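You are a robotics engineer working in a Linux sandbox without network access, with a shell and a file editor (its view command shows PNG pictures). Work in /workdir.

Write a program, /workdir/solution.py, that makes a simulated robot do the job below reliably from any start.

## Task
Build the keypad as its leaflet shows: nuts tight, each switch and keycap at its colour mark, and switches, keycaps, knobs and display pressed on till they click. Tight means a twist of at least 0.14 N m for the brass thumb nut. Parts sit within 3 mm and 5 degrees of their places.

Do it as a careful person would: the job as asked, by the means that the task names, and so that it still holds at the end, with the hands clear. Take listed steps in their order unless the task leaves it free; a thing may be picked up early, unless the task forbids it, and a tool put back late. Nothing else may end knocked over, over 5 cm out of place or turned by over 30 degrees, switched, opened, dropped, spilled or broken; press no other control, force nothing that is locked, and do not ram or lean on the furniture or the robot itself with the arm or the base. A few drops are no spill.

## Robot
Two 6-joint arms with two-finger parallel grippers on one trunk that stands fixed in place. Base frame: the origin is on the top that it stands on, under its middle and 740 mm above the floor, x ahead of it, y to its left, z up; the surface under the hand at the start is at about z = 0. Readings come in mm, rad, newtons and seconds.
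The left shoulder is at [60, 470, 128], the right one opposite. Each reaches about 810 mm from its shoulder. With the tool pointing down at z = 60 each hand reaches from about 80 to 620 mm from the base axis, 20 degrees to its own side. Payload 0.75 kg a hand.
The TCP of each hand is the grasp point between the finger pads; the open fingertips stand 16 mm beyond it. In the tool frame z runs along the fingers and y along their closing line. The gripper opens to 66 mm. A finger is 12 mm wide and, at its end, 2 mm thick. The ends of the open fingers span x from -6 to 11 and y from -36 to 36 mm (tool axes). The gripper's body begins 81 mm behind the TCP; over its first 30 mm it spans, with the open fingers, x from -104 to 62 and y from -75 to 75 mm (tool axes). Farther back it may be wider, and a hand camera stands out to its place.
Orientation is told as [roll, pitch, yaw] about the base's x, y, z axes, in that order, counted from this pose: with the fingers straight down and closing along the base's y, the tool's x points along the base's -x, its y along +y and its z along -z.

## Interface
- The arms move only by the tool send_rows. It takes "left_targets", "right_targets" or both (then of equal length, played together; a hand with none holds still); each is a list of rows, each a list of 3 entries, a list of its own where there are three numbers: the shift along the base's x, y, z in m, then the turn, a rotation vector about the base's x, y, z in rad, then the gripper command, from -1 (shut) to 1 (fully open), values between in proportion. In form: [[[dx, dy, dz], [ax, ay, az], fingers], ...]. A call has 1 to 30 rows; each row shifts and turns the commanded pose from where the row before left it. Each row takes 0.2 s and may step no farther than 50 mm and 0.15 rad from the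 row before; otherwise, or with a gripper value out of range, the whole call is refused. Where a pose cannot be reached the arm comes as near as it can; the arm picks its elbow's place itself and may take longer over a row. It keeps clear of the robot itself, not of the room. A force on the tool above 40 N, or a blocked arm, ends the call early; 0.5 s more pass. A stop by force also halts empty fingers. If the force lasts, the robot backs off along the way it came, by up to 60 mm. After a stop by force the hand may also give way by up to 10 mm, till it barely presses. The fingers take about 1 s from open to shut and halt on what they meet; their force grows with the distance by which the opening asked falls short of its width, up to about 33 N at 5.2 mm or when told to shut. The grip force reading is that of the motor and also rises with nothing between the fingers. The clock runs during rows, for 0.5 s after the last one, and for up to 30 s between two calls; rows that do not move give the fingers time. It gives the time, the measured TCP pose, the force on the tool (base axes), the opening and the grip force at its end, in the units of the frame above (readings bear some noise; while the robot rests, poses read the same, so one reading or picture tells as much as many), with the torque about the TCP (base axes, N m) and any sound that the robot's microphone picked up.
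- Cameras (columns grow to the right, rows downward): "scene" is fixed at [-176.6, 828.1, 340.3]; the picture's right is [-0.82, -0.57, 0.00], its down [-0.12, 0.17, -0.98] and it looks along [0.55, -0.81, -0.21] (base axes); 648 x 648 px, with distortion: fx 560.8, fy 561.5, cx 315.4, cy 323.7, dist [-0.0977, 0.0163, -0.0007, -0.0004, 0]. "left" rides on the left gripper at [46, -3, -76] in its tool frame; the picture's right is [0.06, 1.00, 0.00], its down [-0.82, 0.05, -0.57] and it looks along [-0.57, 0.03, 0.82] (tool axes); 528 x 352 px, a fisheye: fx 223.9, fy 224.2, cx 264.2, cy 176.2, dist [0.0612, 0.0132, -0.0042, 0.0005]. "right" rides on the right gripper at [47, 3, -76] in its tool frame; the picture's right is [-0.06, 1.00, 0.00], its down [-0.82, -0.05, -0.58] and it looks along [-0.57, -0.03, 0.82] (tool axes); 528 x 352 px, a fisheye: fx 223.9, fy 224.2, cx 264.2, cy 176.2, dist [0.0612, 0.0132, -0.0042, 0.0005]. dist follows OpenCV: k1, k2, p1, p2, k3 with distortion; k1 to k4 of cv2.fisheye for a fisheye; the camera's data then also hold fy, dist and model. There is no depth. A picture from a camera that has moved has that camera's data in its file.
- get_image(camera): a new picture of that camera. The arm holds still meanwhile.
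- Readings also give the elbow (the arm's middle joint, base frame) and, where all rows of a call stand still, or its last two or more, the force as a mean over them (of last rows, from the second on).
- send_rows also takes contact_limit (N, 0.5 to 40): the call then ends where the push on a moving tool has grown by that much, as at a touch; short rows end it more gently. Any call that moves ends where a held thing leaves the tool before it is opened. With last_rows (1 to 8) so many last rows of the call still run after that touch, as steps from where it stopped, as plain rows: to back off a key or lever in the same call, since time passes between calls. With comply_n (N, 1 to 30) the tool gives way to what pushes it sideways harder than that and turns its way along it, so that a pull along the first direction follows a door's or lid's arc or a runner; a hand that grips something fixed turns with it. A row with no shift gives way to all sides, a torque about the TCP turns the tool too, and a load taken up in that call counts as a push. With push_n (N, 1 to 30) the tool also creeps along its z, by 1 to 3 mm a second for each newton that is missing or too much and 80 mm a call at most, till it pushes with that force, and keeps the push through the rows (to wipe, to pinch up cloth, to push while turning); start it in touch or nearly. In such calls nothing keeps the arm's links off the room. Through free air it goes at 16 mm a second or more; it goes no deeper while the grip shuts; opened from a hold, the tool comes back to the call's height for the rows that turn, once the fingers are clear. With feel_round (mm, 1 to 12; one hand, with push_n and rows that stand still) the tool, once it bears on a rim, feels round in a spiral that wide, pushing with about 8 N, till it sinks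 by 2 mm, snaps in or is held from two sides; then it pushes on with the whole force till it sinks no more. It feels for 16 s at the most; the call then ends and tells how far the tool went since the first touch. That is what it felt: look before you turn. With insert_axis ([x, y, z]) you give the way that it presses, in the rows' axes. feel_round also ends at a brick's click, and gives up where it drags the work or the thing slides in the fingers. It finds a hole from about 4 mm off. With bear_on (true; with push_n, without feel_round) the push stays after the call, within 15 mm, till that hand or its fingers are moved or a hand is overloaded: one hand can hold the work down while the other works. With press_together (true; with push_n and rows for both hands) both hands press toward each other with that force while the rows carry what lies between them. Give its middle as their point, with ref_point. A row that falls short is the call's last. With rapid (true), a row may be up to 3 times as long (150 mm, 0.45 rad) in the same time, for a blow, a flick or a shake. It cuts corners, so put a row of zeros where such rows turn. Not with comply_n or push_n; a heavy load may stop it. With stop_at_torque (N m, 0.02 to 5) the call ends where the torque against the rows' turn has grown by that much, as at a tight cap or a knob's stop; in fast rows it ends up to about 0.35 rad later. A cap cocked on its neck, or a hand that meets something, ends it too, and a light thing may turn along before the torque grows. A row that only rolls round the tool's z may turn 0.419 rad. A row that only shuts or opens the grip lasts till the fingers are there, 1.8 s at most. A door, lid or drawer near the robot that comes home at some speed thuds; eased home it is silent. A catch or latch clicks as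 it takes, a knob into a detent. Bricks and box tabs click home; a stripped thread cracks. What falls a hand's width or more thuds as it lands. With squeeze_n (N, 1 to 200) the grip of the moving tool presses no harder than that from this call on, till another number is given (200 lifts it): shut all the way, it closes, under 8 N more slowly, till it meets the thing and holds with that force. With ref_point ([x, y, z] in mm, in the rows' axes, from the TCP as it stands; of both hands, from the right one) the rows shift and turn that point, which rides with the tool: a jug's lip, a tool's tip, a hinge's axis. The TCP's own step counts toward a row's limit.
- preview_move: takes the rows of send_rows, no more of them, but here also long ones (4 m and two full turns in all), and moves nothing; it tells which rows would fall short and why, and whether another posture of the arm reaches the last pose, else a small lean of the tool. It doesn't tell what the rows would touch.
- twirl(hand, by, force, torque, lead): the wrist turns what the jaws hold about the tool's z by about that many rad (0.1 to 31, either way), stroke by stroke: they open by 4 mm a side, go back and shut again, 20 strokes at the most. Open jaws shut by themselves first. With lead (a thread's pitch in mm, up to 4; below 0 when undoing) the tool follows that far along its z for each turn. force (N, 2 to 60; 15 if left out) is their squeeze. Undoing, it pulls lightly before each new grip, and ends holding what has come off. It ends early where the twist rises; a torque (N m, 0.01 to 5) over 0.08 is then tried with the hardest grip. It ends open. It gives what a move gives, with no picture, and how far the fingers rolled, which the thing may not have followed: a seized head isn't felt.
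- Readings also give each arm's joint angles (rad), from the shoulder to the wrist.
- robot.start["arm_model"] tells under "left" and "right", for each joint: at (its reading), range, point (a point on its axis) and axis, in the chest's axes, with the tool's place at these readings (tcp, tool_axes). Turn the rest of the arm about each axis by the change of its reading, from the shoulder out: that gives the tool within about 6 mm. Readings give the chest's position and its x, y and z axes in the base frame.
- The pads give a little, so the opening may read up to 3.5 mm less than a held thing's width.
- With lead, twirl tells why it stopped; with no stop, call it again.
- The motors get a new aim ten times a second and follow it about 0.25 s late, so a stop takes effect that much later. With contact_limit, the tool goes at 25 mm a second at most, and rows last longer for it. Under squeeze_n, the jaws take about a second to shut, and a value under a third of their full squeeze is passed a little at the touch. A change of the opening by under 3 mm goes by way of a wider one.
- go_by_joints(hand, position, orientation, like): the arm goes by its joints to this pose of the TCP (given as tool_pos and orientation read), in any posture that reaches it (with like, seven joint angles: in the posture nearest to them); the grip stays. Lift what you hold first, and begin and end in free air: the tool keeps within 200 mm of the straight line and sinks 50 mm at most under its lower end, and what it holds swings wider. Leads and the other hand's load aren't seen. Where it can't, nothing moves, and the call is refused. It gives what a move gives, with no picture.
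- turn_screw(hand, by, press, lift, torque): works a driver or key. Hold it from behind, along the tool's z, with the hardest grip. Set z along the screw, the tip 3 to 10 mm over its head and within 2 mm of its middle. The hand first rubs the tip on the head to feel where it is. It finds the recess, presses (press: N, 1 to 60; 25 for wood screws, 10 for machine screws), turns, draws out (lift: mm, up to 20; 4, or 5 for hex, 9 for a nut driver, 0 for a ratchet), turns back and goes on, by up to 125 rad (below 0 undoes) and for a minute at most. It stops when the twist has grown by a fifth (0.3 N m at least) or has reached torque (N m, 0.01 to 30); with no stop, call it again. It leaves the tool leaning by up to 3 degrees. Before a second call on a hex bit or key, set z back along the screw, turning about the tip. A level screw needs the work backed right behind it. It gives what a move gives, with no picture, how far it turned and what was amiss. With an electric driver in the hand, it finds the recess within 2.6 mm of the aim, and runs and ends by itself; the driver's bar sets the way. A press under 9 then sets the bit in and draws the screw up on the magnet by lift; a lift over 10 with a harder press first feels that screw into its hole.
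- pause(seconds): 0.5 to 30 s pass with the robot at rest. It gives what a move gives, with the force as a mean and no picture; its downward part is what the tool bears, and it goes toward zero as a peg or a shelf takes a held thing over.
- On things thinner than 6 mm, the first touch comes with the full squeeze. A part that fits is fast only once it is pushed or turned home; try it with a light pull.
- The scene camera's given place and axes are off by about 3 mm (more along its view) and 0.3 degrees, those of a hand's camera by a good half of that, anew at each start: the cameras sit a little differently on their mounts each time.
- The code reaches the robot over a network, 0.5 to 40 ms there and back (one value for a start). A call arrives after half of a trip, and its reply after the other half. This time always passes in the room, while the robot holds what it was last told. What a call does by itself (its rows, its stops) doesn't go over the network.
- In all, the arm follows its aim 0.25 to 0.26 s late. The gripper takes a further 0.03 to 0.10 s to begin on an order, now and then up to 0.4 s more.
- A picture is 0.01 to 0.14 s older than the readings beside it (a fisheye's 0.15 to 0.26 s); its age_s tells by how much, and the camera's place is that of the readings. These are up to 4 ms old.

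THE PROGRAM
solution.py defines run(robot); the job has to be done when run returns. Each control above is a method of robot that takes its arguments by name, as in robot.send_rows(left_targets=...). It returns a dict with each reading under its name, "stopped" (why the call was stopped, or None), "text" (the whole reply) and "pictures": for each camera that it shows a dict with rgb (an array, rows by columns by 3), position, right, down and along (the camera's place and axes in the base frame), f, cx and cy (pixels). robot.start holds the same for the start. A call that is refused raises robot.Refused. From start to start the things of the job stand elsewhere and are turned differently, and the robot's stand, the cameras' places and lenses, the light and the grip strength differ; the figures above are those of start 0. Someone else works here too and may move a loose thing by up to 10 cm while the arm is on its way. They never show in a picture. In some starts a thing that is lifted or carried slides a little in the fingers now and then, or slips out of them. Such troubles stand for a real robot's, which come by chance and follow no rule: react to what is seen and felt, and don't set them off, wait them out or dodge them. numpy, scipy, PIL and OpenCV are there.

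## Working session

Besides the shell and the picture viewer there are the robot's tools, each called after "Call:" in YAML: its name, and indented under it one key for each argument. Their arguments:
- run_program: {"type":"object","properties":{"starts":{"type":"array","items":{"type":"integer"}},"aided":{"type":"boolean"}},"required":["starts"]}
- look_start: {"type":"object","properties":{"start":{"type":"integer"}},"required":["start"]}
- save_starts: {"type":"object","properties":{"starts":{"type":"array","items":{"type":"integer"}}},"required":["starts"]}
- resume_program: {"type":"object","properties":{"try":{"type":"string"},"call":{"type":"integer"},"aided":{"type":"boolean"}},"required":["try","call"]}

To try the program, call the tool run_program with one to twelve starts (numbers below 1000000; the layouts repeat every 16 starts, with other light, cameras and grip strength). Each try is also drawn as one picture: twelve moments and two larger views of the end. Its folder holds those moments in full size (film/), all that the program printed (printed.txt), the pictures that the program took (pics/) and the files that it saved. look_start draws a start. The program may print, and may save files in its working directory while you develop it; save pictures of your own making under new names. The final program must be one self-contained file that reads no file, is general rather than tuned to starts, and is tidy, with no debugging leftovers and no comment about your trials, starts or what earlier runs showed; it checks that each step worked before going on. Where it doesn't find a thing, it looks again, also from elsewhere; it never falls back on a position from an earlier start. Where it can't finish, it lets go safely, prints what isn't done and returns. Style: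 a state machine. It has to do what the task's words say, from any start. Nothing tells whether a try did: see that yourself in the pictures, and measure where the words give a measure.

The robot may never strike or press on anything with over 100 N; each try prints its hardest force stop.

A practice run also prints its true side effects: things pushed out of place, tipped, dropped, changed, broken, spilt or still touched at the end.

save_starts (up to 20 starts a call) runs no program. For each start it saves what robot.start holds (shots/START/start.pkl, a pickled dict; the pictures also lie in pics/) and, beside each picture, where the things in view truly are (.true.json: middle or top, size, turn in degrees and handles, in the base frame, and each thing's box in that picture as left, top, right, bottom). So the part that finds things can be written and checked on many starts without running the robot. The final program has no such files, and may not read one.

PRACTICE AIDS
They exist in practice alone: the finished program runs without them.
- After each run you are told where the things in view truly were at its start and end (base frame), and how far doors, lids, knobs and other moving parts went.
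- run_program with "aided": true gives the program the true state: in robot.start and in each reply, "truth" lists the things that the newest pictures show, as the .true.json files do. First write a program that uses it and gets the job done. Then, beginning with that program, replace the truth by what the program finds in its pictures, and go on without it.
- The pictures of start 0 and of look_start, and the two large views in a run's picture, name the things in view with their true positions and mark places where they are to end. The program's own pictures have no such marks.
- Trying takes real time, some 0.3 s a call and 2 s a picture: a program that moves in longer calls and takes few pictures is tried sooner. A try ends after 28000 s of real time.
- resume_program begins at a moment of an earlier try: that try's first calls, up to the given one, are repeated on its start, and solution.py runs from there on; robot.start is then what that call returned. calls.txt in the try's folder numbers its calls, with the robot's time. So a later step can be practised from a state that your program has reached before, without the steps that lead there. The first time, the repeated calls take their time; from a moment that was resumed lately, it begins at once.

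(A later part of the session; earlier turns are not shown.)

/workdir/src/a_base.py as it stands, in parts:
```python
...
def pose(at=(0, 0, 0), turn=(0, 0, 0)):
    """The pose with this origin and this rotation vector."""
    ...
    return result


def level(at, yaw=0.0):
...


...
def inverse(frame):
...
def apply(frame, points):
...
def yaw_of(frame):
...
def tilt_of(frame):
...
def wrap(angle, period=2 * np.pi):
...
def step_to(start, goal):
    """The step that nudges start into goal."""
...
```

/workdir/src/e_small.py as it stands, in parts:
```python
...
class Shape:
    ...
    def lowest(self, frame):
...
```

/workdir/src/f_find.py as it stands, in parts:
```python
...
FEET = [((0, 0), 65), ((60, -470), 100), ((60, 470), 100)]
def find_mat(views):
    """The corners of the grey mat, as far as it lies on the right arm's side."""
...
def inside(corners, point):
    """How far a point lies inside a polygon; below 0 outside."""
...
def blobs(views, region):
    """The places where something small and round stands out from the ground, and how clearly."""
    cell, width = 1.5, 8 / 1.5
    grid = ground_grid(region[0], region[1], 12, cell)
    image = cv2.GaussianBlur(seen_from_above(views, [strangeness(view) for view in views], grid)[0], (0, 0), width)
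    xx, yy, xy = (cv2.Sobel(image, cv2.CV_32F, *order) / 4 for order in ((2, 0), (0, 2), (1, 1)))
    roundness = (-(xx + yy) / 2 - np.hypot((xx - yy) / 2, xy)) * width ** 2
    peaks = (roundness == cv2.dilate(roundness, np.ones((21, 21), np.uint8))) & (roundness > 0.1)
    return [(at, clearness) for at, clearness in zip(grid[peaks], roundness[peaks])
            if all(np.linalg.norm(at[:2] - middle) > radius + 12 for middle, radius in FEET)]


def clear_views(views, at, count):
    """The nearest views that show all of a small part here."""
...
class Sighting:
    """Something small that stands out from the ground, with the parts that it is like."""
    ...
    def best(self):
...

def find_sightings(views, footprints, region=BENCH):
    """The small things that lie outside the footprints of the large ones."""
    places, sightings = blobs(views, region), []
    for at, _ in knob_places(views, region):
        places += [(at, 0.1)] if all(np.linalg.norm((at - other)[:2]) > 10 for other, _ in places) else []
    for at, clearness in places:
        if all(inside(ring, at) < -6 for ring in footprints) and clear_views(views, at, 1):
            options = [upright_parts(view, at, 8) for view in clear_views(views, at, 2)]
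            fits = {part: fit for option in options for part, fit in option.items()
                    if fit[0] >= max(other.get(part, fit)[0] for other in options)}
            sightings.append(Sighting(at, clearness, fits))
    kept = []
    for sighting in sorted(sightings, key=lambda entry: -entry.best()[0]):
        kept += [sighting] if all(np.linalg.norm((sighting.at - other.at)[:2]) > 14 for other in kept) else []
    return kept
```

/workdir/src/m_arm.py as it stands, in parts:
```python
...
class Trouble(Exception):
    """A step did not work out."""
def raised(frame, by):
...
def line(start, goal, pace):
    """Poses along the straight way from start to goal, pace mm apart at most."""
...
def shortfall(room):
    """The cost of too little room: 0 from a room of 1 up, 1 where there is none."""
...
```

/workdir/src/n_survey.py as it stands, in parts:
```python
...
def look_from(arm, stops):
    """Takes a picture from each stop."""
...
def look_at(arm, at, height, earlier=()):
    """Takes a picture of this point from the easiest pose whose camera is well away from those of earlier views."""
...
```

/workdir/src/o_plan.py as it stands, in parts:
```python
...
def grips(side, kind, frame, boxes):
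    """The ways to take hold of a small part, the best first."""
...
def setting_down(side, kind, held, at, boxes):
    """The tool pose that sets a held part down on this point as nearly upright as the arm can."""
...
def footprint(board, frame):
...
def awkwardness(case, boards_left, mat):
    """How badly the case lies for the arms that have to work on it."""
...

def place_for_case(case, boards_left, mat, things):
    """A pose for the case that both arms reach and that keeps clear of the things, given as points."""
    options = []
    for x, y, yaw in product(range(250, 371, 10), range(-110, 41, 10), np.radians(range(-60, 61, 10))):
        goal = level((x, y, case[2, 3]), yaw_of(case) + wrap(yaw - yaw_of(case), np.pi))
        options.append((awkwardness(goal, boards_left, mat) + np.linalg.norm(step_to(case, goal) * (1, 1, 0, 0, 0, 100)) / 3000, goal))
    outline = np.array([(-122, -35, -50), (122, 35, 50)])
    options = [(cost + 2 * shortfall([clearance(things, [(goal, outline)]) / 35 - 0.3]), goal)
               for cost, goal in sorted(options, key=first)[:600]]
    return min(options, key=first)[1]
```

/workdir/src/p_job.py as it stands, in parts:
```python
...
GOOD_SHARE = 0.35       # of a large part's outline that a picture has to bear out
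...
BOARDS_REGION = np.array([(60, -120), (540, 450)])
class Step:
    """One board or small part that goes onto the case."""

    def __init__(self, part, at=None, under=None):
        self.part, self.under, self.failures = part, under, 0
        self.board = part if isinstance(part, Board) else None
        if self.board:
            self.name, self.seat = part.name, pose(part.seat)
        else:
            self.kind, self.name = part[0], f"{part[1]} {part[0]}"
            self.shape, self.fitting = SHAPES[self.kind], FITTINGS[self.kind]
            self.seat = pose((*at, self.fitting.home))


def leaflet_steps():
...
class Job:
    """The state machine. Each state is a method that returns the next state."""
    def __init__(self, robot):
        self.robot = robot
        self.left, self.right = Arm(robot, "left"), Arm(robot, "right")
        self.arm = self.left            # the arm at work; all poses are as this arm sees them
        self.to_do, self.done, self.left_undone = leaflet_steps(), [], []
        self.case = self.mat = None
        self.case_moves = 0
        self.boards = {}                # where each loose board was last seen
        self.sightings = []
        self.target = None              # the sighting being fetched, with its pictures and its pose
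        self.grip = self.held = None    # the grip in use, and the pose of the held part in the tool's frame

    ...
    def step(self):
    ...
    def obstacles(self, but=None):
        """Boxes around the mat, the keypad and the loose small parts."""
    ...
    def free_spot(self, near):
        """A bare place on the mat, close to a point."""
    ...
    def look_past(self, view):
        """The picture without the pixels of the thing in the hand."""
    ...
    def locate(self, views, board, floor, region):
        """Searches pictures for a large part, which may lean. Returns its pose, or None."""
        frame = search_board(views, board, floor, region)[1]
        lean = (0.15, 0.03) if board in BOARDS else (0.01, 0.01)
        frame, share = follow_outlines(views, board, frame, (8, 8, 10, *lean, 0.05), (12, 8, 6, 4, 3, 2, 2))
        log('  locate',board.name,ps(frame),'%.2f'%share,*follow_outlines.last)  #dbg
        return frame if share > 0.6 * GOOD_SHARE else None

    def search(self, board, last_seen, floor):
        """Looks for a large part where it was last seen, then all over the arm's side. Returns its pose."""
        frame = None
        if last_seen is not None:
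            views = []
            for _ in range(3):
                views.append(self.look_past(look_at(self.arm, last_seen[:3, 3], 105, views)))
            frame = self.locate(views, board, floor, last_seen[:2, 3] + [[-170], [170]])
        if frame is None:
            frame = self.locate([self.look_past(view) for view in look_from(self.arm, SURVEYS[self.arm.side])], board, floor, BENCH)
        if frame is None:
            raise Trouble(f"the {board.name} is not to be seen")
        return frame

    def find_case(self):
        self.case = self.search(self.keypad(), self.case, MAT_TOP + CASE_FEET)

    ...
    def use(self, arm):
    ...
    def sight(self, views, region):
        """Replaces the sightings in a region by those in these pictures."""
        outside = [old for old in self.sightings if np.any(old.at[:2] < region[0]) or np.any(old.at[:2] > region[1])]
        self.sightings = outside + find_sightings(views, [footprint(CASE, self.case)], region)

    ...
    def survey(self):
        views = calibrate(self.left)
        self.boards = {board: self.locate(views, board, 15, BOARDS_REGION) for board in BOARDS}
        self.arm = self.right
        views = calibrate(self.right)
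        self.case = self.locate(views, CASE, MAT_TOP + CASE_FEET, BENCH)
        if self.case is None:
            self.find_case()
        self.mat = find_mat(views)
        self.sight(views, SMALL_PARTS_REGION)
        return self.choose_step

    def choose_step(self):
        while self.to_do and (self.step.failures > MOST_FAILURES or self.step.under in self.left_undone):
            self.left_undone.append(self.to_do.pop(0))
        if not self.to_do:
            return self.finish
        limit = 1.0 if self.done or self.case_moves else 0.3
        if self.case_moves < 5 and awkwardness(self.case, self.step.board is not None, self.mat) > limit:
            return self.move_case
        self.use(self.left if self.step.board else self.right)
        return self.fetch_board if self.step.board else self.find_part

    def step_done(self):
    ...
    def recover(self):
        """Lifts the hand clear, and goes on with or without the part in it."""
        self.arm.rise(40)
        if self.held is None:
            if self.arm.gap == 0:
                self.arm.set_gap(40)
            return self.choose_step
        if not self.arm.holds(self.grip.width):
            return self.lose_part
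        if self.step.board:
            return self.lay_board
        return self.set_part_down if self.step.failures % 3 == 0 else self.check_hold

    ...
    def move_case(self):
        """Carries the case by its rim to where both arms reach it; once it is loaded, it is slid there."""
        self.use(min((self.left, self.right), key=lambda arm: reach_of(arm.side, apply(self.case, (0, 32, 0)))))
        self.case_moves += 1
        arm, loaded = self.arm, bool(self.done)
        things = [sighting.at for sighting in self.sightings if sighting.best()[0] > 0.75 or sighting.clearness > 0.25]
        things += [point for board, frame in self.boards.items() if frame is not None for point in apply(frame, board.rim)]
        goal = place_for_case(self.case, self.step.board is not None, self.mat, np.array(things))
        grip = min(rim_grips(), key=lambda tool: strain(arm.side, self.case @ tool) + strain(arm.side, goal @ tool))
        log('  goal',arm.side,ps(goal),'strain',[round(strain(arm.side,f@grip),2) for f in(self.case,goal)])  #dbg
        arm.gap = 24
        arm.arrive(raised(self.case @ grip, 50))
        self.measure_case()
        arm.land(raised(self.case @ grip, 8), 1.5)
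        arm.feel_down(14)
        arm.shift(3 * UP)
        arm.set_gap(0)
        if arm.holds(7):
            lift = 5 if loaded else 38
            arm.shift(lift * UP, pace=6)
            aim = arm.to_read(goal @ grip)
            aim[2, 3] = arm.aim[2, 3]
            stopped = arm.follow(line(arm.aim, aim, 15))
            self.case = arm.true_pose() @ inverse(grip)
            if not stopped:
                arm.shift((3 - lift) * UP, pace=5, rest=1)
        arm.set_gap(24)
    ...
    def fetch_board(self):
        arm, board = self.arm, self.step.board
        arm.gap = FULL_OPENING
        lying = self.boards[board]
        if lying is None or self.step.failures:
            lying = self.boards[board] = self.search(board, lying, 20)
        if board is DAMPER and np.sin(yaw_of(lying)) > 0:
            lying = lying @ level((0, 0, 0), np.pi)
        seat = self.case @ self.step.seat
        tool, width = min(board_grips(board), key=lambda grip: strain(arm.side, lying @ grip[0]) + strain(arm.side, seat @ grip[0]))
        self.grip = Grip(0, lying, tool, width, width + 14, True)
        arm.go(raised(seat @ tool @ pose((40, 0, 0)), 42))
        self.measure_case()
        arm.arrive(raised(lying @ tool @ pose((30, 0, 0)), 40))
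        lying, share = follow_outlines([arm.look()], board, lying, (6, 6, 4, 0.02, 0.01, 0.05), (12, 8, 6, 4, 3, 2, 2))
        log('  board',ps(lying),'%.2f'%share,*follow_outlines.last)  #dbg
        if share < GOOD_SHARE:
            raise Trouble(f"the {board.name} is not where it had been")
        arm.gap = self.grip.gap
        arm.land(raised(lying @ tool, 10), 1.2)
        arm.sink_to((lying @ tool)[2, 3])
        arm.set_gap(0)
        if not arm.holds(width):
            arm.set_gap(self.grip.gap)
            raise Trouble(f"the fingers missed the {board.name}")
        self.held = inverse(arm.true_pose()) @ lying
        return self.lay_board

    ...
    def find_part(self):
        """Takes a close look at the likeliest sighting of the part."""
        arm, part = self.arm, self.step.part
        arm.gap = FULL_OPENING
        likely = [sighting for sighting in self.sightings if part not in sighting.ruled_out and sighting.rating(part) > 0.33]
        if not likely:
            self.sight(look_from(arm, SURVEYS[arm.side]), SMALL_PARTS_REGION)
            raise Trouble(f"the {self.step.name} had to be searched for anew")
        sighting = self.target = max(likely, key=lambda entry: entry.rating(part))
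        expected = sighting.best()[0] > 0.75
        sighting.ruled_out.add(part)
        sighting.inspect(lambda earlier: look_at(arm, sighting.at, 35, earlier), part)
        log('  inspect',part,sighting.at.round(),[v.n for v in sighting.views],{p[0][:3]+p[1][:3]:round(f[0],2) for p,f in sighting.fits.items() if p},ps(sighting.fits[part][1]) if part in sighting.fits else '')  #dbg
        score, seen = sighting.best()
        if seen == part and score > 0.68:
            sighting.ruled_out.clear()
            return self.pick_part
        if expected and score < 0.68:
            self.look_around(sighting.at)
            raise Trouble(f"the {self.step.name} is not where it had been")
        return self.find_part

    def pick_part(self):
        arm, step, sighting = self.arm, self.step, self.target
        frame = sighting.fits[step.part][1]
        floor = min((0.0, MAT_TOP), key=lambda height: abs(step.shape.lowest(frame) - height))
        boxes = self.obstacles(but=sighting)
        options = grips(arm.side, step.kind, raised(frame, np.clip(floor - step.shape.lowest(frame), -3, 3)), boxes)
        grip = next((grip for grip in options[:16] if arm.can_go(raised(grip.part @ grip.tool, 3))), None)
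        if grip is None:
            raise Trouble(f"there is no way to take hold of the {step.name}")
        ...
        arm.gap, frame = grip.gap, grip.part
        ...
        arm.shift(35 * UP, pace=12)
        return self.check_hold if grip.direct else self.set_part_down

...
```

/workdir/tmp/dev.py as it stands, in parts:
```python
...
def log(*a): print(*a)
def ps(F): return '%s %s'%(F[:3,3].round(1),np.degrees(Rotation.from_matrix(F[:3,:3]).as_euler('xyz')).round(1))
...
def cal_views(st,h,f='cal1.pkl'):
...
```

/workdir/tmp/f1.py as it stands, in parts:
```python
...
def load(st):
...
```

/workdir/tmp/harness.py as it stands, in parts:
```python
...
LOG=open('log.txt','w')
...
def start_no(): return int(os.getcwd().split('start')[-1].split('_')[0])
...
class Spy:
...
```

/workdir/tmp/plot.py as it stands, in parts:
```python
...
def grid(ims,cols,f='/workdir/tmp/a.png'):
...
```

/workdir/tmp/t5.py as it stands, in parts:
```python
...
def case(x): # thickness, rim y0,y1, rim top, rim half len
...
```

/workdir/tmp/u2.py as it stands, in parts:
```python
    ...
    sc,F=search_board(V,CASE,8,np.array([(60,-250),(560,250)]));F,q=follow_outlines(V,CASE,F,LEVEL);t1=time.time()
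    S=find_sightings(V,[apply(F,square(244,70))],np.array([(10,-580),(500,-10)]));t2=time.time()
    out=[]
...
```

View /workdir/tmp/a.png

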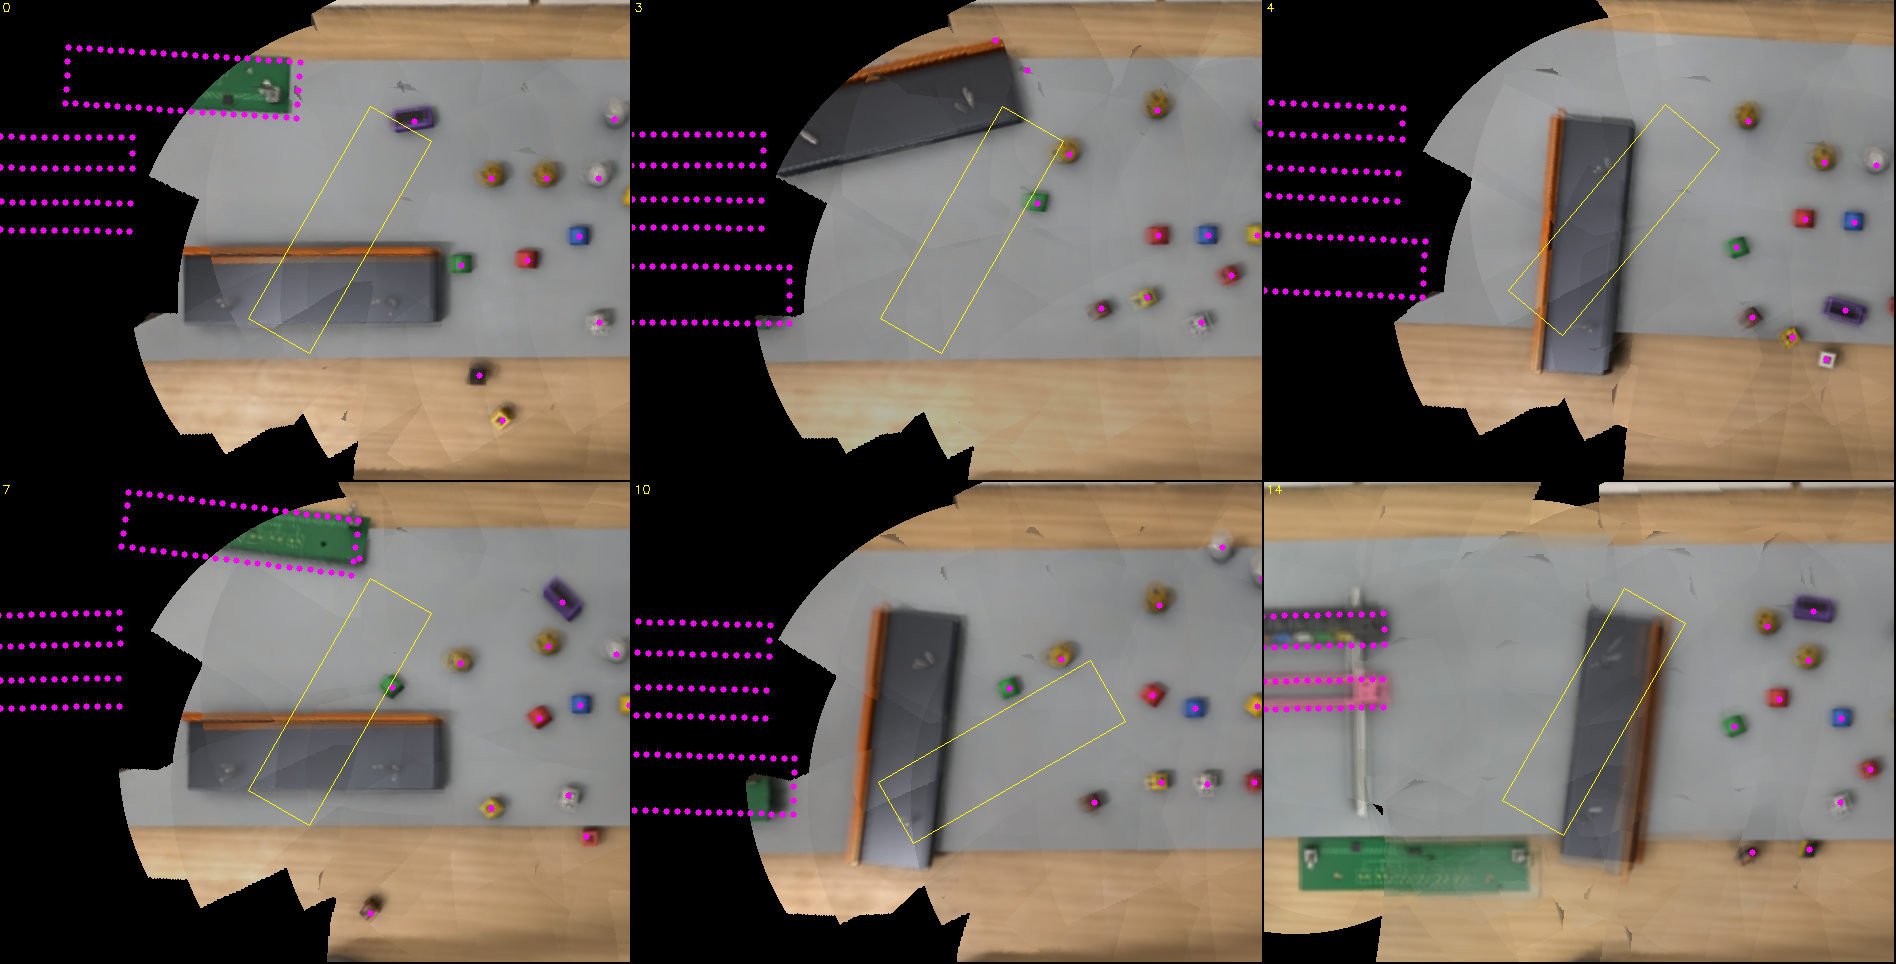

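```bash
cd /workdir; python3 - <<'E'
p='/workdir/src/o_plan.py';s=open(p).read()
i=s.index('def place_for_case')
s=s[:i]+'''def beside_case(case, points):
    """How far points lie outside the case, seen from above."""
    local = (np.reshape(points, (-1, 3)) - case[:3, 3]) @ case[:3, :2]
    return np.linalg.norm(np.maximum(np.abs(local) - CASE.size[:2] / 2, 0), axis=1)


def in_the_way(case, goal, points):
    """Which small parts, given by their middles, the case would touch on its way or crowd at its goal."""
    passing = np.min([beside_case(frame, points) for frame in line(case, goal, 20)], axis=0)
    return (passing < 12) | (beside_case(goal, points) < 32)


def place_for_case(case, boards_left, mat, boards, parts):
    """A pose for the case that the arms reach well and that keeps clear of boards and parts, given as points."""
    options = []
    for x, y, yaw in product(range(250, 371, 10), range(-110, 41, 10), np.radians(range(-60, 61, 10))):
        goal = level((x, y, case[2, 3]), yaw_of(case) + wrap(yaw - yaw_of(case), np.pi))
        way = np.linalg.norm(step_to(case, goal) * (1, 1, 0, 0, 0, 100))
        near_boards = shortfall(beside_case(goal, boards).min(initial=100) / 15 - 0.5)
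        options.append((awkwardness(goal, boards_left, mat) + near_boards + way / 3000, goal))
    options = [(cost + 0.15 * in_the_way(case, goal, parts).sum(), goal) for cost, goal in sorted(options, key=first)[:100]]
    return min(options, key=first)[1]
'''
open(p,'w').write(s)
p='/workdir/src/p_job.py';s=open(p).read()
def rep(a,b):
    global s
    assert s.count(a)==1,(s.count(a),a);s=s.replace(a,b)
rep('''    """One board or small part that goes onto the case."""
''','''    """One board or small part that goes onto the case, or, without a place there, only out of its way."""
''')
rep("self.seat = pose((*at, self.fitting.home))","self.seat = None if at is None else pose((*at, self.fitting.home))")
rep('''Returns its pose, or None."""''','''Returns its pose and whether that is borne out."""''')
rep("        return frame if share > 0.6 * GOOD_SHARE else None\n","        return frame, share > 0.7 * GOOD_SHARE\n")
i=s.index("        frame = None\n        if last_seen is not None:");j=s.index("    def find_case")
s=s[:i]+'''        for all_over in (False, True):
            views = [self.look_past(view) for view in look_from(self.arm, SURVEYS[self.arm.side] * all_over)]
            at = (self.locate(views, board, floor, BENCH)[0] if all_over else last_seen)[:3, 3]
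            views = []
            for _ in range(3):
                views.append(self.look_past(look_at(self.arm, at, 105, views)))
                frame, sure = self.locate(views, board, floor, at[:2] + [[-170], [170]])
                if sure and len(views) > 1:
                    return frame
                at = (at + frame[:3, 3]) / 2
        raise Trouble(f"the {board.name} is not to be seen")

'''+s[j:]
rep("self.boards = {board: self.locate(views, board, 15, BOARDS_REGION) for board in BOARDS}","self.boards = {board: self.locate(views, board, 15, BOARDS_REGION)[0] for board in BOARDS}")
rep('''        self.case = self.locate(views, CASE, MAT_TOP + CASE_FEET, BENCH)
        if self.case is None:
            self.find_case()
        self.mat = find_mat(views)
''','''        self.mat = find_mat(views)
        self.case, sure = self.locate(views, CASE, MAT_TOP + CASE_FEET, BENCH)
        if not sure:
            self.find_case()
''')
rep('''        limit = 1.0 if self.done or self.case_moves else 0.3
        if self.case_moves < 5 and awkwardness(self.case, self.step.board is not None, self.mat) > limit:
            return self.move_case
        self.use(self.left if self.step.board else self.right)
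        return self.fetch_board if self.step.board else self.find_part
''','''        if self.step.seat is not None and self.case_moves < 8 and self.plan_case():
            return self.clear_way
        self.use(self.left if self.step.board else self.right)
        return self.fetch_board if self.step.board else self.find_part

    def plan_case(self):
        """Whether the case has to be moved, and where to."""
        for_boards, margin = self.step.board is not None, 0.9 if self.done or self.case_moves else 0.3
        now = awkwardness(self.case, for_boards, self.mat)
        if now < margin:
            return False
        self.case_goal = place_for_case(self.case, for_boards, self.mat,
                                        [apply(frame, board.rim) for board, frame in self.boards.items() if False] or
                                        [point for board, frame in self.boards.items() for point in apply(frame, board.rim)],
                                        [sighting.at for sighting in self.sightings if sighting.best()[0] > 0.75])
        return now > awkwardness(self.case_goal, for_boards, self.mat) + margin

    def clear_way(self):
        """Has a small part set aside if it lies where the case is to go."""
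        self.case_moves += 1
        for sighting in self.sightings:
            score, part = sighting.best()
            if score > 0.75 and self.case_moves < 5 and in_the_way(self.case, self.case_goal, sighting.at)[0]:
                self.to_do.insert(0, Step(part, near=sighting.at))
                return self.choose_step
        return self.move_case
''')
rep('''                                        [apply(frame, board.rim) for board, frame in self.boards.items() if False] or
''','')
rep("    def __init__(self, part, at=None, under=None):\n        self.part, self.under, self.failures = part, under, 0\n","    def __init__(self, part, at=None, under=None, near=None):\n        self.part, self.under, self.failures = part, under, 0\n        self.near = near    # where to fetch it from, if that matters\n")
rep("        self.case = self.mat = None\n","        self.case = self.case_goal = self.mat = None\n")
rep('''        self.case_moves += 1
        arm, loaded = self.arm, bool(self.done)
        things = [sighting.at for sighting in self.sightings if sighting.best()[0] > 0.75 or sighting.clearness > 0.25]
        things += [point for board, frame in self.boards.items() if frame is not None for point in apply(frame, board.rim)]
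        goal = place_for_case(self.case, self.step.board is not None, self.mat, np.array(things))
''','''        arm, goal = self.arm, self.case_goal
''')
rep("lift = 5 if loaded else 38","lift = 5 if self.done else 38")
rep("        if lying is None or self.step.failures:\n","        if self.step.failures:\n")
rep('''        if not likely:
''','''        if self.step.near is not None:
            likely = [sighting for sighting in likely if np.linalg.norm(sighting.at - self.step.near) < 25]
            if not likely:
                self.to_do.pop(0)
                return self.choose_step
        if not likely:
''')
rep("return self.check_hold if grip.direct else self.set_part_down","return self.check_hold if grip.direct and step.seat is not None else self.set_part_down")
rep("return self.set_part_down if self.step.failures % 3 == 0 else self.check_hold","return self.set_part_down if self.step.failures % 3 == 0 or self.step.seat is None or not self.grip.direct else self.check_hold")
open(p,'w').write(s)
E
cat >> tmp/harness.py <<'E'
def traced(cls):
    import functools
    for name in 'survey clear_way move_case fetch_board lay_board check_board find_part pick_part set_part_down check_hold align_part press_part press_from_above check_part run_nut_down take_nut_anew tighten_nut recover lose_part finish take_back final_check'.split():
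        if not hasattr(cls,name): continue
        def wrap_(f,name):
            @functools.wraps(f)
            def g(s):
                s.robot.tag=name+' '+(s.step.name if s.to_do else '');log('%s #%d t=%.0f cpu=%.0f wall=%.0f'%(s.robot.tag,s.robot.n,s.robot.time,time.process_time(),time.time()-T0));return f(s)
            return g
        setattr(cls,name,wrap_(getattr(cls,name),name))
T0=time.time();traced(Job)
def dev_run(robot,prepare=None):
    import contextlib
    J=Job(Spy(robot))
    if prepare: prepare(J)
    try:
        with contextlib.redirect_stdout(LOG): J.run()
    except Exception: log(traceback.format_exc())
    log('END t=%.0f'%J.robot.time)
E
cat > solution.py <<'E'
exec(open('/workdir/tmp/harness.py').read())
def run(robot):
    def prepare(J):
        keep=('red','white') if start_no()%2 else ('brown','green')
        J.to_do=[s for s in J.to_do if s.board or s.kind in('nut','knob','display') or s.part[1] in keep]
        J.to_do.sort(key=lambda s:0 if s.board else 1 if s.kind in('knob','display') else 2 if s.kind!='nut' else 3)
    dev_run(robot,prepare)
E
cat > tmp/fake.py <<'E'
# a kinematic dummy robot, to catch programming errors: replays survey pictures of a layout
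exec(open('/workdir/tmp/dev.py').read())
for st in range(16):
    F,M,S=pickle.load(open(f'/workdir/tmp/S{st}.pkl','rb'));J=Job.__new__(Job);J.sightings=[Sighting(*s) for s in S];J.case=F;J.mat=M;J.done=[];J.case_moves=0;J.to_do=leaflet_steps()
    c,V,g,T=cal_views(st,'left');log=lambda *a:0;J.boards={b:J.locate(V,b,15,BOARDS_REGION)[0] for b in BOARDS}
    m=J.plan_case();G=J.case_goal;out=[]
    for s in J.sightings:
        sc,p=s.best()
        if sc>.75:
            t=time.time();g=grips('right',p[0],s.fits[p][1],J.obstacles(s))
            if not g or g[0].cost>.3: out.append('%s %s@%d,%d %s'%(*p,*s.at[:2],'%.1f %s'%(g[0].cost,g[0].direct) if g else None))
    print(st,m,ps(G),'awk %.2f'%awkwardness(G,True,M),[s.best()[1] for s in J.sightings if s.best()[0]>.75 and in_the_way(F,G,s.at)[0]],'%.1fs'%(time.time()-t),out)
J.free_spot(np.array([300,-230,0]));print(ps(setting_down('right','switch',inverse(g[5].tool),np.array([300,-230,8.]),J.obstacles())))
E
python3 tmp/fake.py | cut -c1-300
```

```text
0 True [310.  -10.   11.5] [  0.   0. -30.] awk 0.09 [('display', 'purple'), ('cap', 'green')] 0.1s ['switch red@132,-331 1.0 False', 'cap white@25,-380 5.7 False']
1 True [310.  -10.    9.8] [  0.   0. -30.] awk 0.15 [] 0.1s ['switch blue@98,-297 0.4 True', 'switch green@103,-355 1.8 False']
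2 True [320.  -10.   11.1] [  0.   0. -30.] awk 0.43 [] 0.1s ['cap white@208,-484 1.3 False', 'display purple@474,-336 0.7 True', 'switch blue@34,-316 1.0 False', 'cap white@21,-378 None']
3 True [310.  -10.   11.6] [  0.   0. -30.] awk 0.09 [('nut', 'brass'), ('cap', 'green')] 0.8s ['cap white@286,-420 1.2 False']
4 True [320.  -20.   11.9] [  0.   0. -40.] awk 0.96 [] 1.5s ['switch blue@209,-408 1.4 False']
5 True [280.  -10.   10.7] [  0.   0. 140.] awk 0.00 [] 0.3s ['switch blue@217,-394 0.6 True', 'cap white@281,-425 1.2 False', 'cap yellow@522,-115 1.3 False']
6 True [320.  -10.   12.3] [  0.   0. -30.] awk 0.27 [] 1.5s []
7 True [320.  -10.   10.3] [  0.   0. -30.] awk 0.32 [('cap', 'green')] 0.3s ['switch brown@108,-40 1.0 False']
8 True [320.   0.   8.] [  0.   0. 150.] awk 0.00 [] 0.1s ['switch blue@200,-441 1.1 False', 'cap white@288,-416 1.2 False', 'cap white@21,-377 5.1 False']
9 True [330.    0.    9.9] [  0.   0. 150.] awk 0.16 [] 0.1s ['display purple@419,-431 1.2 False', 'switch blue@216,-423 1.2 False', 'cap white@34,-379 5.8 False']
10 True [300.  -10.   12.4] [  0.   0. -30.] awk 0.03 [('nut', 'brass'), ('cap', 'green')] 0.1s ['display purple@354,-427 1.2 False', 'knob grey@474,-260 1.0 False', 'cap white@456,-307 5.6 True', 'cap white@27,-379 5.6 False']
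11 True [330.    0.    9.4] [  0.   0. 150.] awk 0.04 [] 0.1s ['switch blue@173,-380 1.6 False', 'display purple@447,-398 1.2 False', 'switch yellow@36,-139 1.3 False', 'switch brown@97,-51 1.0 False', 'cap white@215,-411 1.9 False', 'cap white@26,-376 5.1 False']
12 True [310.  -10.   12.4] [  0.   0. -30.] awk 0.17 [] 0.1s ['display purple@408,-449 0.4 True', 'cap white@23,-379 5.5 False']
13 True [320.    0.    7.9] [  0.   0. 150.] awk 0.01 [] 0.8s ['cap white@212,-471 1.3 False', 'switch blue@155,-361 1.6 False']
14 True [310.    0.    9.8] [  0.   0. 150.] awk 0.00 [] 0.1s ['switch green@117,-358 1.7 False', 'cap white@19,-376 4.9 False']
15 True [320.  -10.   13.3] [  0.   0. -30.] awk 0.28 [] 0.1s ['nut brass@470,-215 1.0 False', 'cap white@281,-416 1.2 False', 'switch blue@211,-414 1.1 False', 'cap white@37,-380 5.9 False']Traceback (most recent call last):
  File "/workdir/tmp/fake.py", line 13, in <module>
    J.free_spot(np.array([300,-230,0]));print(ps(setting_down('right','switch',inverse(g[5].tool),np.array([300,-230,8.]),J.obstacles())))
                                                                                       ~^^^
IndexError: list index out of range
```

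```bash
cd /workdir; python3 - <<'E'
p='/workdir/src/f_find.py';s=open(p).read()
def rep(a,b):
    global s
    assert s.count(a)==1,(s.count(a),a);s=s.replace(a,b)
rep('''    return [(at, clearness) for at, clearness in zip(grid[peaks], roundness[peaks])
            if all(np.linalg.norm(at[:2] - middle) > radius + 12 for middle, radius in FEET)]
''','''    return list(zip(grid[peaks], roundness[peaks]))
''')
rep('''        if all(inside(ring, at) < -6 for ring in footprints) and clear_views(views, at, 1):''','''        apart = [np.linalg.norm(at[:2] - middle) - radius - 6 for middle, radius in FEET] + [-inside(footprint, at)]
        if min(apart) > 6 and clear_views(views, at, 1):''')
rep('''def find_sightings(views, footprints, region=BENCH):
    """The small things that lie outside the footprints of the large ones."""''','''def find_sightings(views, footprint, region):
    """The small things that lie in a region, outside the footprint of the case."""''')
open(p,'w').write(s)
p='/workdir/src/p_job.py';s=open(p).read()
rep("find_sightings(views, [footprint(CASE, self.case)], region)","find_sightings(views, footprint(CASE, self.case), region)")
rep('''        floor = min((0.0, MAT_TOP), key=lambda height: abs(step.shape.lowest(frame) - height))
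        boxes = self.obstacles(but=sighting)
        options = grips(arm.side, step.kind, raised(frame, np.clip(floor - step.shape.lowest(frame), -3, 3)), boxes)
''','''        on_mat = inside(self.mat, sighting.at) > (4 if tilt_of(frame) > 0.12 else -3.5)
        lift = MAT_TOP * on_mat - step.shape.lowest(frame)
        options = grips(arm.side, step.kind, raised(frame, lift * (abs(lift) < 5)), self.obstacles(but=sighting))
''')
open(p,'w').write(s)
E
sed -i 's/find_sightings(V,\[apply(F,square(244,70))\]/find_sightings(V,apply(F,square(244,70))/' tmp/u2.py
sed -i 's/inverse(g\[5\].tool)/inverse(grip_pose((0,0,6),0,1.0))/; s/for st in range(16)/for st in range(1)/' tmp/fake.py; python3 tmp/fake.py; python3 -m pyflakes src/*.py 2>/dev/null | head -3; cat src/[a-y]_*.py > /tmp/all.py; python3 -m pyflakes /tmp/all.py 2>&1 | grep -v "'log'\|'ps'" | head
```

```text
0 True [310.  -10.   11.5] [  0.   0. -30.] awk 0.09 [('display', 'purple'), ('cap', 'green')] 0.1s ['switch red@132,-331 1.0 False', 'cap white@25,-380 5.7 False']
[ 311.5 -230.    28. ] [180.  -31.5 180. ]
python3.13: No module named pyflakes
```

Call:
run_program:
  starts: [0,5,7,14]
  aided: true

```text
start 0: the program ran to its end; ended at 366 s after 204 calls; force stops 0; side effects: none; picture: runs/026_start0/film.png
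truly, at the start (base frame, mm): keypad case middle [257.0, 10.0, 20.0], turned -90.0 degrees; keypad circuit board middle [464.0, 153.0, 17.0], turned 87.0 degrees; damper frame middle [329.0, 290.0, 22.0], turned -90.0 degrees; switch plate middle [392.0, 290.0, 21.0], turned -90.0 degrees; brass thumb nut middle [365.0, -165.0, 15.0], turned -90.0 degrees; brass thumb nut middle [365.0, -217.0, 15.0], turned -90.0 degrees; red key switch middle [136.0, -331.0, 7.0], turned -86.0 degrees; brown key switch middle [165.0, -148.0, 7.0], turned -1.0 degrees; blue key switch middle [208.0, -363.0, 15.0], turned -7.0 degrees; white key switch middle [222.0, -270.0, 15.0], turned -177.0 degrees; green key switch middle [253.0, -343.0, 15.0], turned -90.0 degrees; yellow key switch middle [124.0, -172.0, 7.0], turned -45.0 degrees; red keycap middle [284.0, -199.0, 13.0], turned 176.0 degrees; brown keycap middle [296.0, -340.0, 13.0], turned -124.0 degrees; blue keycap middle [307.0, -250.0, 13.0], turned -90.0 degrees; white keycap middle [323.0, -445.0, 5.0], turned 9.0 degrees
truly, at the end (base frame, mm): keypad case middle [317.0, -2.0, 20.0], turned -30.0 degrees; keypad circuit board middle [304.0, 134.0, 17.0], turned -30.0 degrees; damper frame middle [329.0, 290.0, 22.0], turned -90.0 degrees; switch plate middle [392.0, 290.0, 21.0], turned -90.0 degrees; brass thumb nut middle [365.0, -217.0, 15.0], turned -90.0 degrees; red key switch middle [136.0, -331.0, 7.0], turned -86.0 degrees; brown key switch middle [165.0, -148.0, 7.0], turned -1.0 degrees; blue key switch middle [208.0, -363.0, 15.0], turned -7.0 degrees; white key switch middle [222.0, -270.0, 15.0], turned -177.0 degrees; green key switch middle [253.0, -343.0, 15.0], turned -90.0 degrees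; yellow key switch middle [124.0, -172.0, 7.0], turned -45.0 degrees; red keycap middle [284.0, -199.0, 13.0], turned 176.0 degrees; brown keycap middle [296.0, -340.0, 13.0], turned -124.0 degrees; blue keycap middle [307.0, -250.0, 13.0], turned -90.0 degrees; white keycap middle [323.0, -445.0, 5.0], turned 9.0 degrees; green keycap middle [275.0, -291.0, 13.0], turned -89.0 degrees

start 5: the program ran to its end; ended at 258 s after 166 calls; force stops 0; side effects: none; picture: runs/026_start5/film.png
truly, at the start (base frame, mm): keypad case middle [231.0, -15.0, 20.0], turned 152.0 degrees; keypad circuit board middle [198.0, 290.0, 29.0], turned -90.0 degrees; damper frame middle [279.0, 290.0, 22.0], turned -90.0 degrees; switch plate middle [342.0, 290.0, 21.0], turned -90.0 degrees; brass thumb nut middle [360.0, -168.0, 15.0], turned -109.0 degrees; brass thumb nut middle [411.0, -218.0, 15.0], turned -177.0 degrees; red key switch middle [203.0, -296.0, 15.0], turned -90.0 degrees; brown key switch middle [203.0, -155.0, 15.0], turned -90.0 degrees; blue key switch middle [221.0, -399.0, 15.0], turned 47.0 degrees; white key switch middle [180.0, -265.0, 15.0], turned 8.0 degrees; green key switch middle [195.0, -350.0, 15.0], turned 177.0 degrees; yellow key switch middle [238.0, -185.0, 15.0], turned -106.0 degrees; red keycap middle [298.0, -181.0, 13.0], turned 71.0 degrees; brown keycap middle [257.0, -347.0, 13.0], turned -90.0 degrees; blue keycap middle [257.0, -250.0, 13.0], turned -90.0 degrees; white keycap middle [285.0, -430.0, 9.0], turned -57.0 degrees
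truly, at the end (base frame, mm): keypad case middle [278.0, -28.0, 20.0], turned 140.0 degrees; keypad circuit board middle [291.0, 24.0, 33.0], turned 162.0 degrees; damper frame middle [279.0, 290.0, 22.0], turned -90.0 degrees; switch plate middle [342.0, 290.0, 21.0], turned -90.0 degrees; brass thumb nut middle [360.0, -168.0, 15.0], turned -109.0 degrees; brass thumb nut middle [411.0, -218.0, 15.0], turned -177.0 degrees; red key switch middle [203.0, -296.0, 15.0], turned -90.0 degrees; brown key switch middle [203.0, -155.0, 15.0], turned -90.0 degrees; blue key switch middle [221.0, -399.0, 15.0], turned 47.0 degrees; white key switch middle [180.0, -265.0, 15.0], turned 8.0 degrees; green key switch middle [195.0, -350.0, 15.0], turned 177.0 degrees; yellow key switch middle [238.0, -185.0, 15.0], turned -106.0 degrees; red keycap middle [298.0, -181.0, 13.0], turned 71.0 degrees; brown keycap middle [257.0, -347.0, 13.0], turned -90.0 degrees; blue keycap middle [257.0, -250.0, 13.0], turned -90.0 degrees; white keycap middle [285.0, -430.0, 9.0], turned -57.0 degrees

start 7: the program ran to its end; ended at 516 s after 292 calls; force stops 0; side effects: none; picture: runs/026_start7/film.png
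truly, at the start (base frame, mm): keypad case middle [257.0, 10.0, 20.0], turned -90.0 degrees; keypad circuit board middle [487.0, 79.0, 17.0], turned -98.0 degrees; damper frame middle [329.0, 290.0, 22.0], turned -90.0 degrees; switch plate middle [392.0, 290.0, 21.0], turned -90.0 degrees; brass thumb nut middle [348.0, -130.0, 15.0], turned 45.0 degrees; brass thumb nut middle [365.0, -217.0, 15.0], turned -90.0 degrees; red key switch middle [174.0, -260.0, 7.0], turned -178.0 degrees; brown key switch middle [99.0, -39.0, 7.0], turned -41.0 degrees; blue key switch middle [227.0, -411.0, 15.0], turned -160.0 degrees; white key switch middle [216.0, -240.0, 15.0], turned -13.0 degrees; green key switch middle [241.0, -332.0, 15.0], turned 64.0 degrees; yellow key switch middle [204.0, -164.0, 15.0], turned -136.0 degrees; red keycap middle [294.0, -209.0, 13.0], turned 35.0 degrees; brown keycap middle [326.0, -339.0, 13.0], turned 68.0 degrees; blue keycap middle [307.0, -250.0, 13.0], turned -90.0 degrees; white keycap middle [326.0, -398.0, 13.0], turned 178.0 degrees
truly, at the end (base frame, mm): keypad case middle [304.0, 22.0, 20.0], turned -45.0 degrees; keypad circuit board middle [300.0, 125.0, 23.0], turned -46.0 degrees; damper frame middle [329.0, 290.0, 22.0], turned -90.0 degrees; switch plate middle [392.0, 290.0, 21.0], turned -90.0 degrees; brass thumb nut middle [348.0, -130.0, 15.0], turned 45.0 degrees; brass thumb nut middle [365.0, -217.0, 15.0], turned -90.0 degrees; red key switch middle [174.0, -260.0, 7.0], turned -178.0 degrees; brown key switch middle [99.0, -39.0, 7.0], turned -41.0 degrees; blue key switch middle [227.0, -411.0, 15.0], turned -160.0 degrees; white key switch middle [216.0, -240.0, 15.0], turned -13.0 degrees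; green key switch middle [241.0, -332.0, 15.0], turned 64.0 degrees; yellow key switch middle [204.0, -164.0, 15.0], turned -136.0 degrees; red keycap middle [294.0, -209.0, 13.0], turned 35.0 degrees; brown keycap middle [326.0, -339.0, 13.0], turned 68.0 degrees; blue keycap middle [307.0, -250.0, 13.0], turned -90.0 degrees; white keycap middle [326.0, -398.0, 13.0], turned 178.0 degrees

start 14: the program ran to its end; ended at 496 s after 272 calls; force stops 0; side effects: none; picture: runs/026_start14/film.png
truly, at the start (base frame, mm): keypad case middle [282.0, -21.0, 19.0], turned 172.0 degrees; keypad circuit board middle [151.0, 175.0, 9.0], turned -90.0 degrees; damper frame middle [329.0, 290.0, 22.0], turned -90.0 degrees; switch plate middle [392.0, 290.0, 21.0], turned -90.0 degrees; brass thumb nut middle [400.0, -176.0, 15.0], turned -178.0 degrees; brass thumb nut middle [365.0, -217.0, 15.0], turned -90.0 degrees; red key switch middle [256.0, -278.0, 15.0], turned 14.0 degrees; brown key switch middle [168.0, -155.0, 8.0], turned 125.0 degrees; blue key switch middle [268.0, -383.0, 15.0], turned -50.0 degrees; white key switch middle [223.0, -249.0, 15.0], turned 19.0 degrees; green key switch middle [122.0, -358.0, 7.0], turned 54.0 degrees; yellow key switch middle [177.0, -215.0, 7.0], turned 161.0 degrees; red keycap middle [327.0, -187.0, 13.0], turned -2.0 degrees; brown keycap middle [307.0, -347.0, 13.0], turned -90.0 degrees; blue keycap middle [307.0, -250.0, 13.0], turned -90.0 degrees; white keycap middle [333.0, -381.0, 13.0], turned -114.0 degrees
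truly, at the end (base frame, mm): keypad case middle [311.0, -7.0, 20.0], turned 150.0 degrees; keypad circuit board middle [314.0, -8.0, 37.0], turned 150.0 degrees; damper frame middle [329.0, 290.0, 22.0], turned -90.0 degrees; switch plate middle [392.0, 290.0, 21.0], turned -90.0 degrees; brass thumb nut middle [400.0, -176.0, 15.0], turned -178.0 degrees; brass thumb nut middle [365.0, -217.0, 15.0], turned -90.0 degrees; red key switch middle [256.0, -278.0, 15.0], turned 14.0 degrees; brown key switch middle [168.0, -155.0, 8.0], turned 125.0 degrees; blue key switch middle [268.0, -383.0, 15.0], turned -50.0 degrees; white key switch middle [223.0, -249.0, 15.0], turned 19.0 degrees; green key switch middle [122.0, -358.0, 7.0], turned 54.0 degrees; yellow key switch middle [177.0, -215.0, 7.0], turned 161.0 degrees; red keycap middle [327.0, -187.0, 13.0], turned -2.0 degrees; brown keycap middle [307.0, -347.0, 13.0], turned -90.0 degrees; blue keycap middle [307.0, -250.0, 13.0], turned -90.0 degrees; white keycap middle [333.0, -381.0, 13.0], turned -114.0 degrees
```

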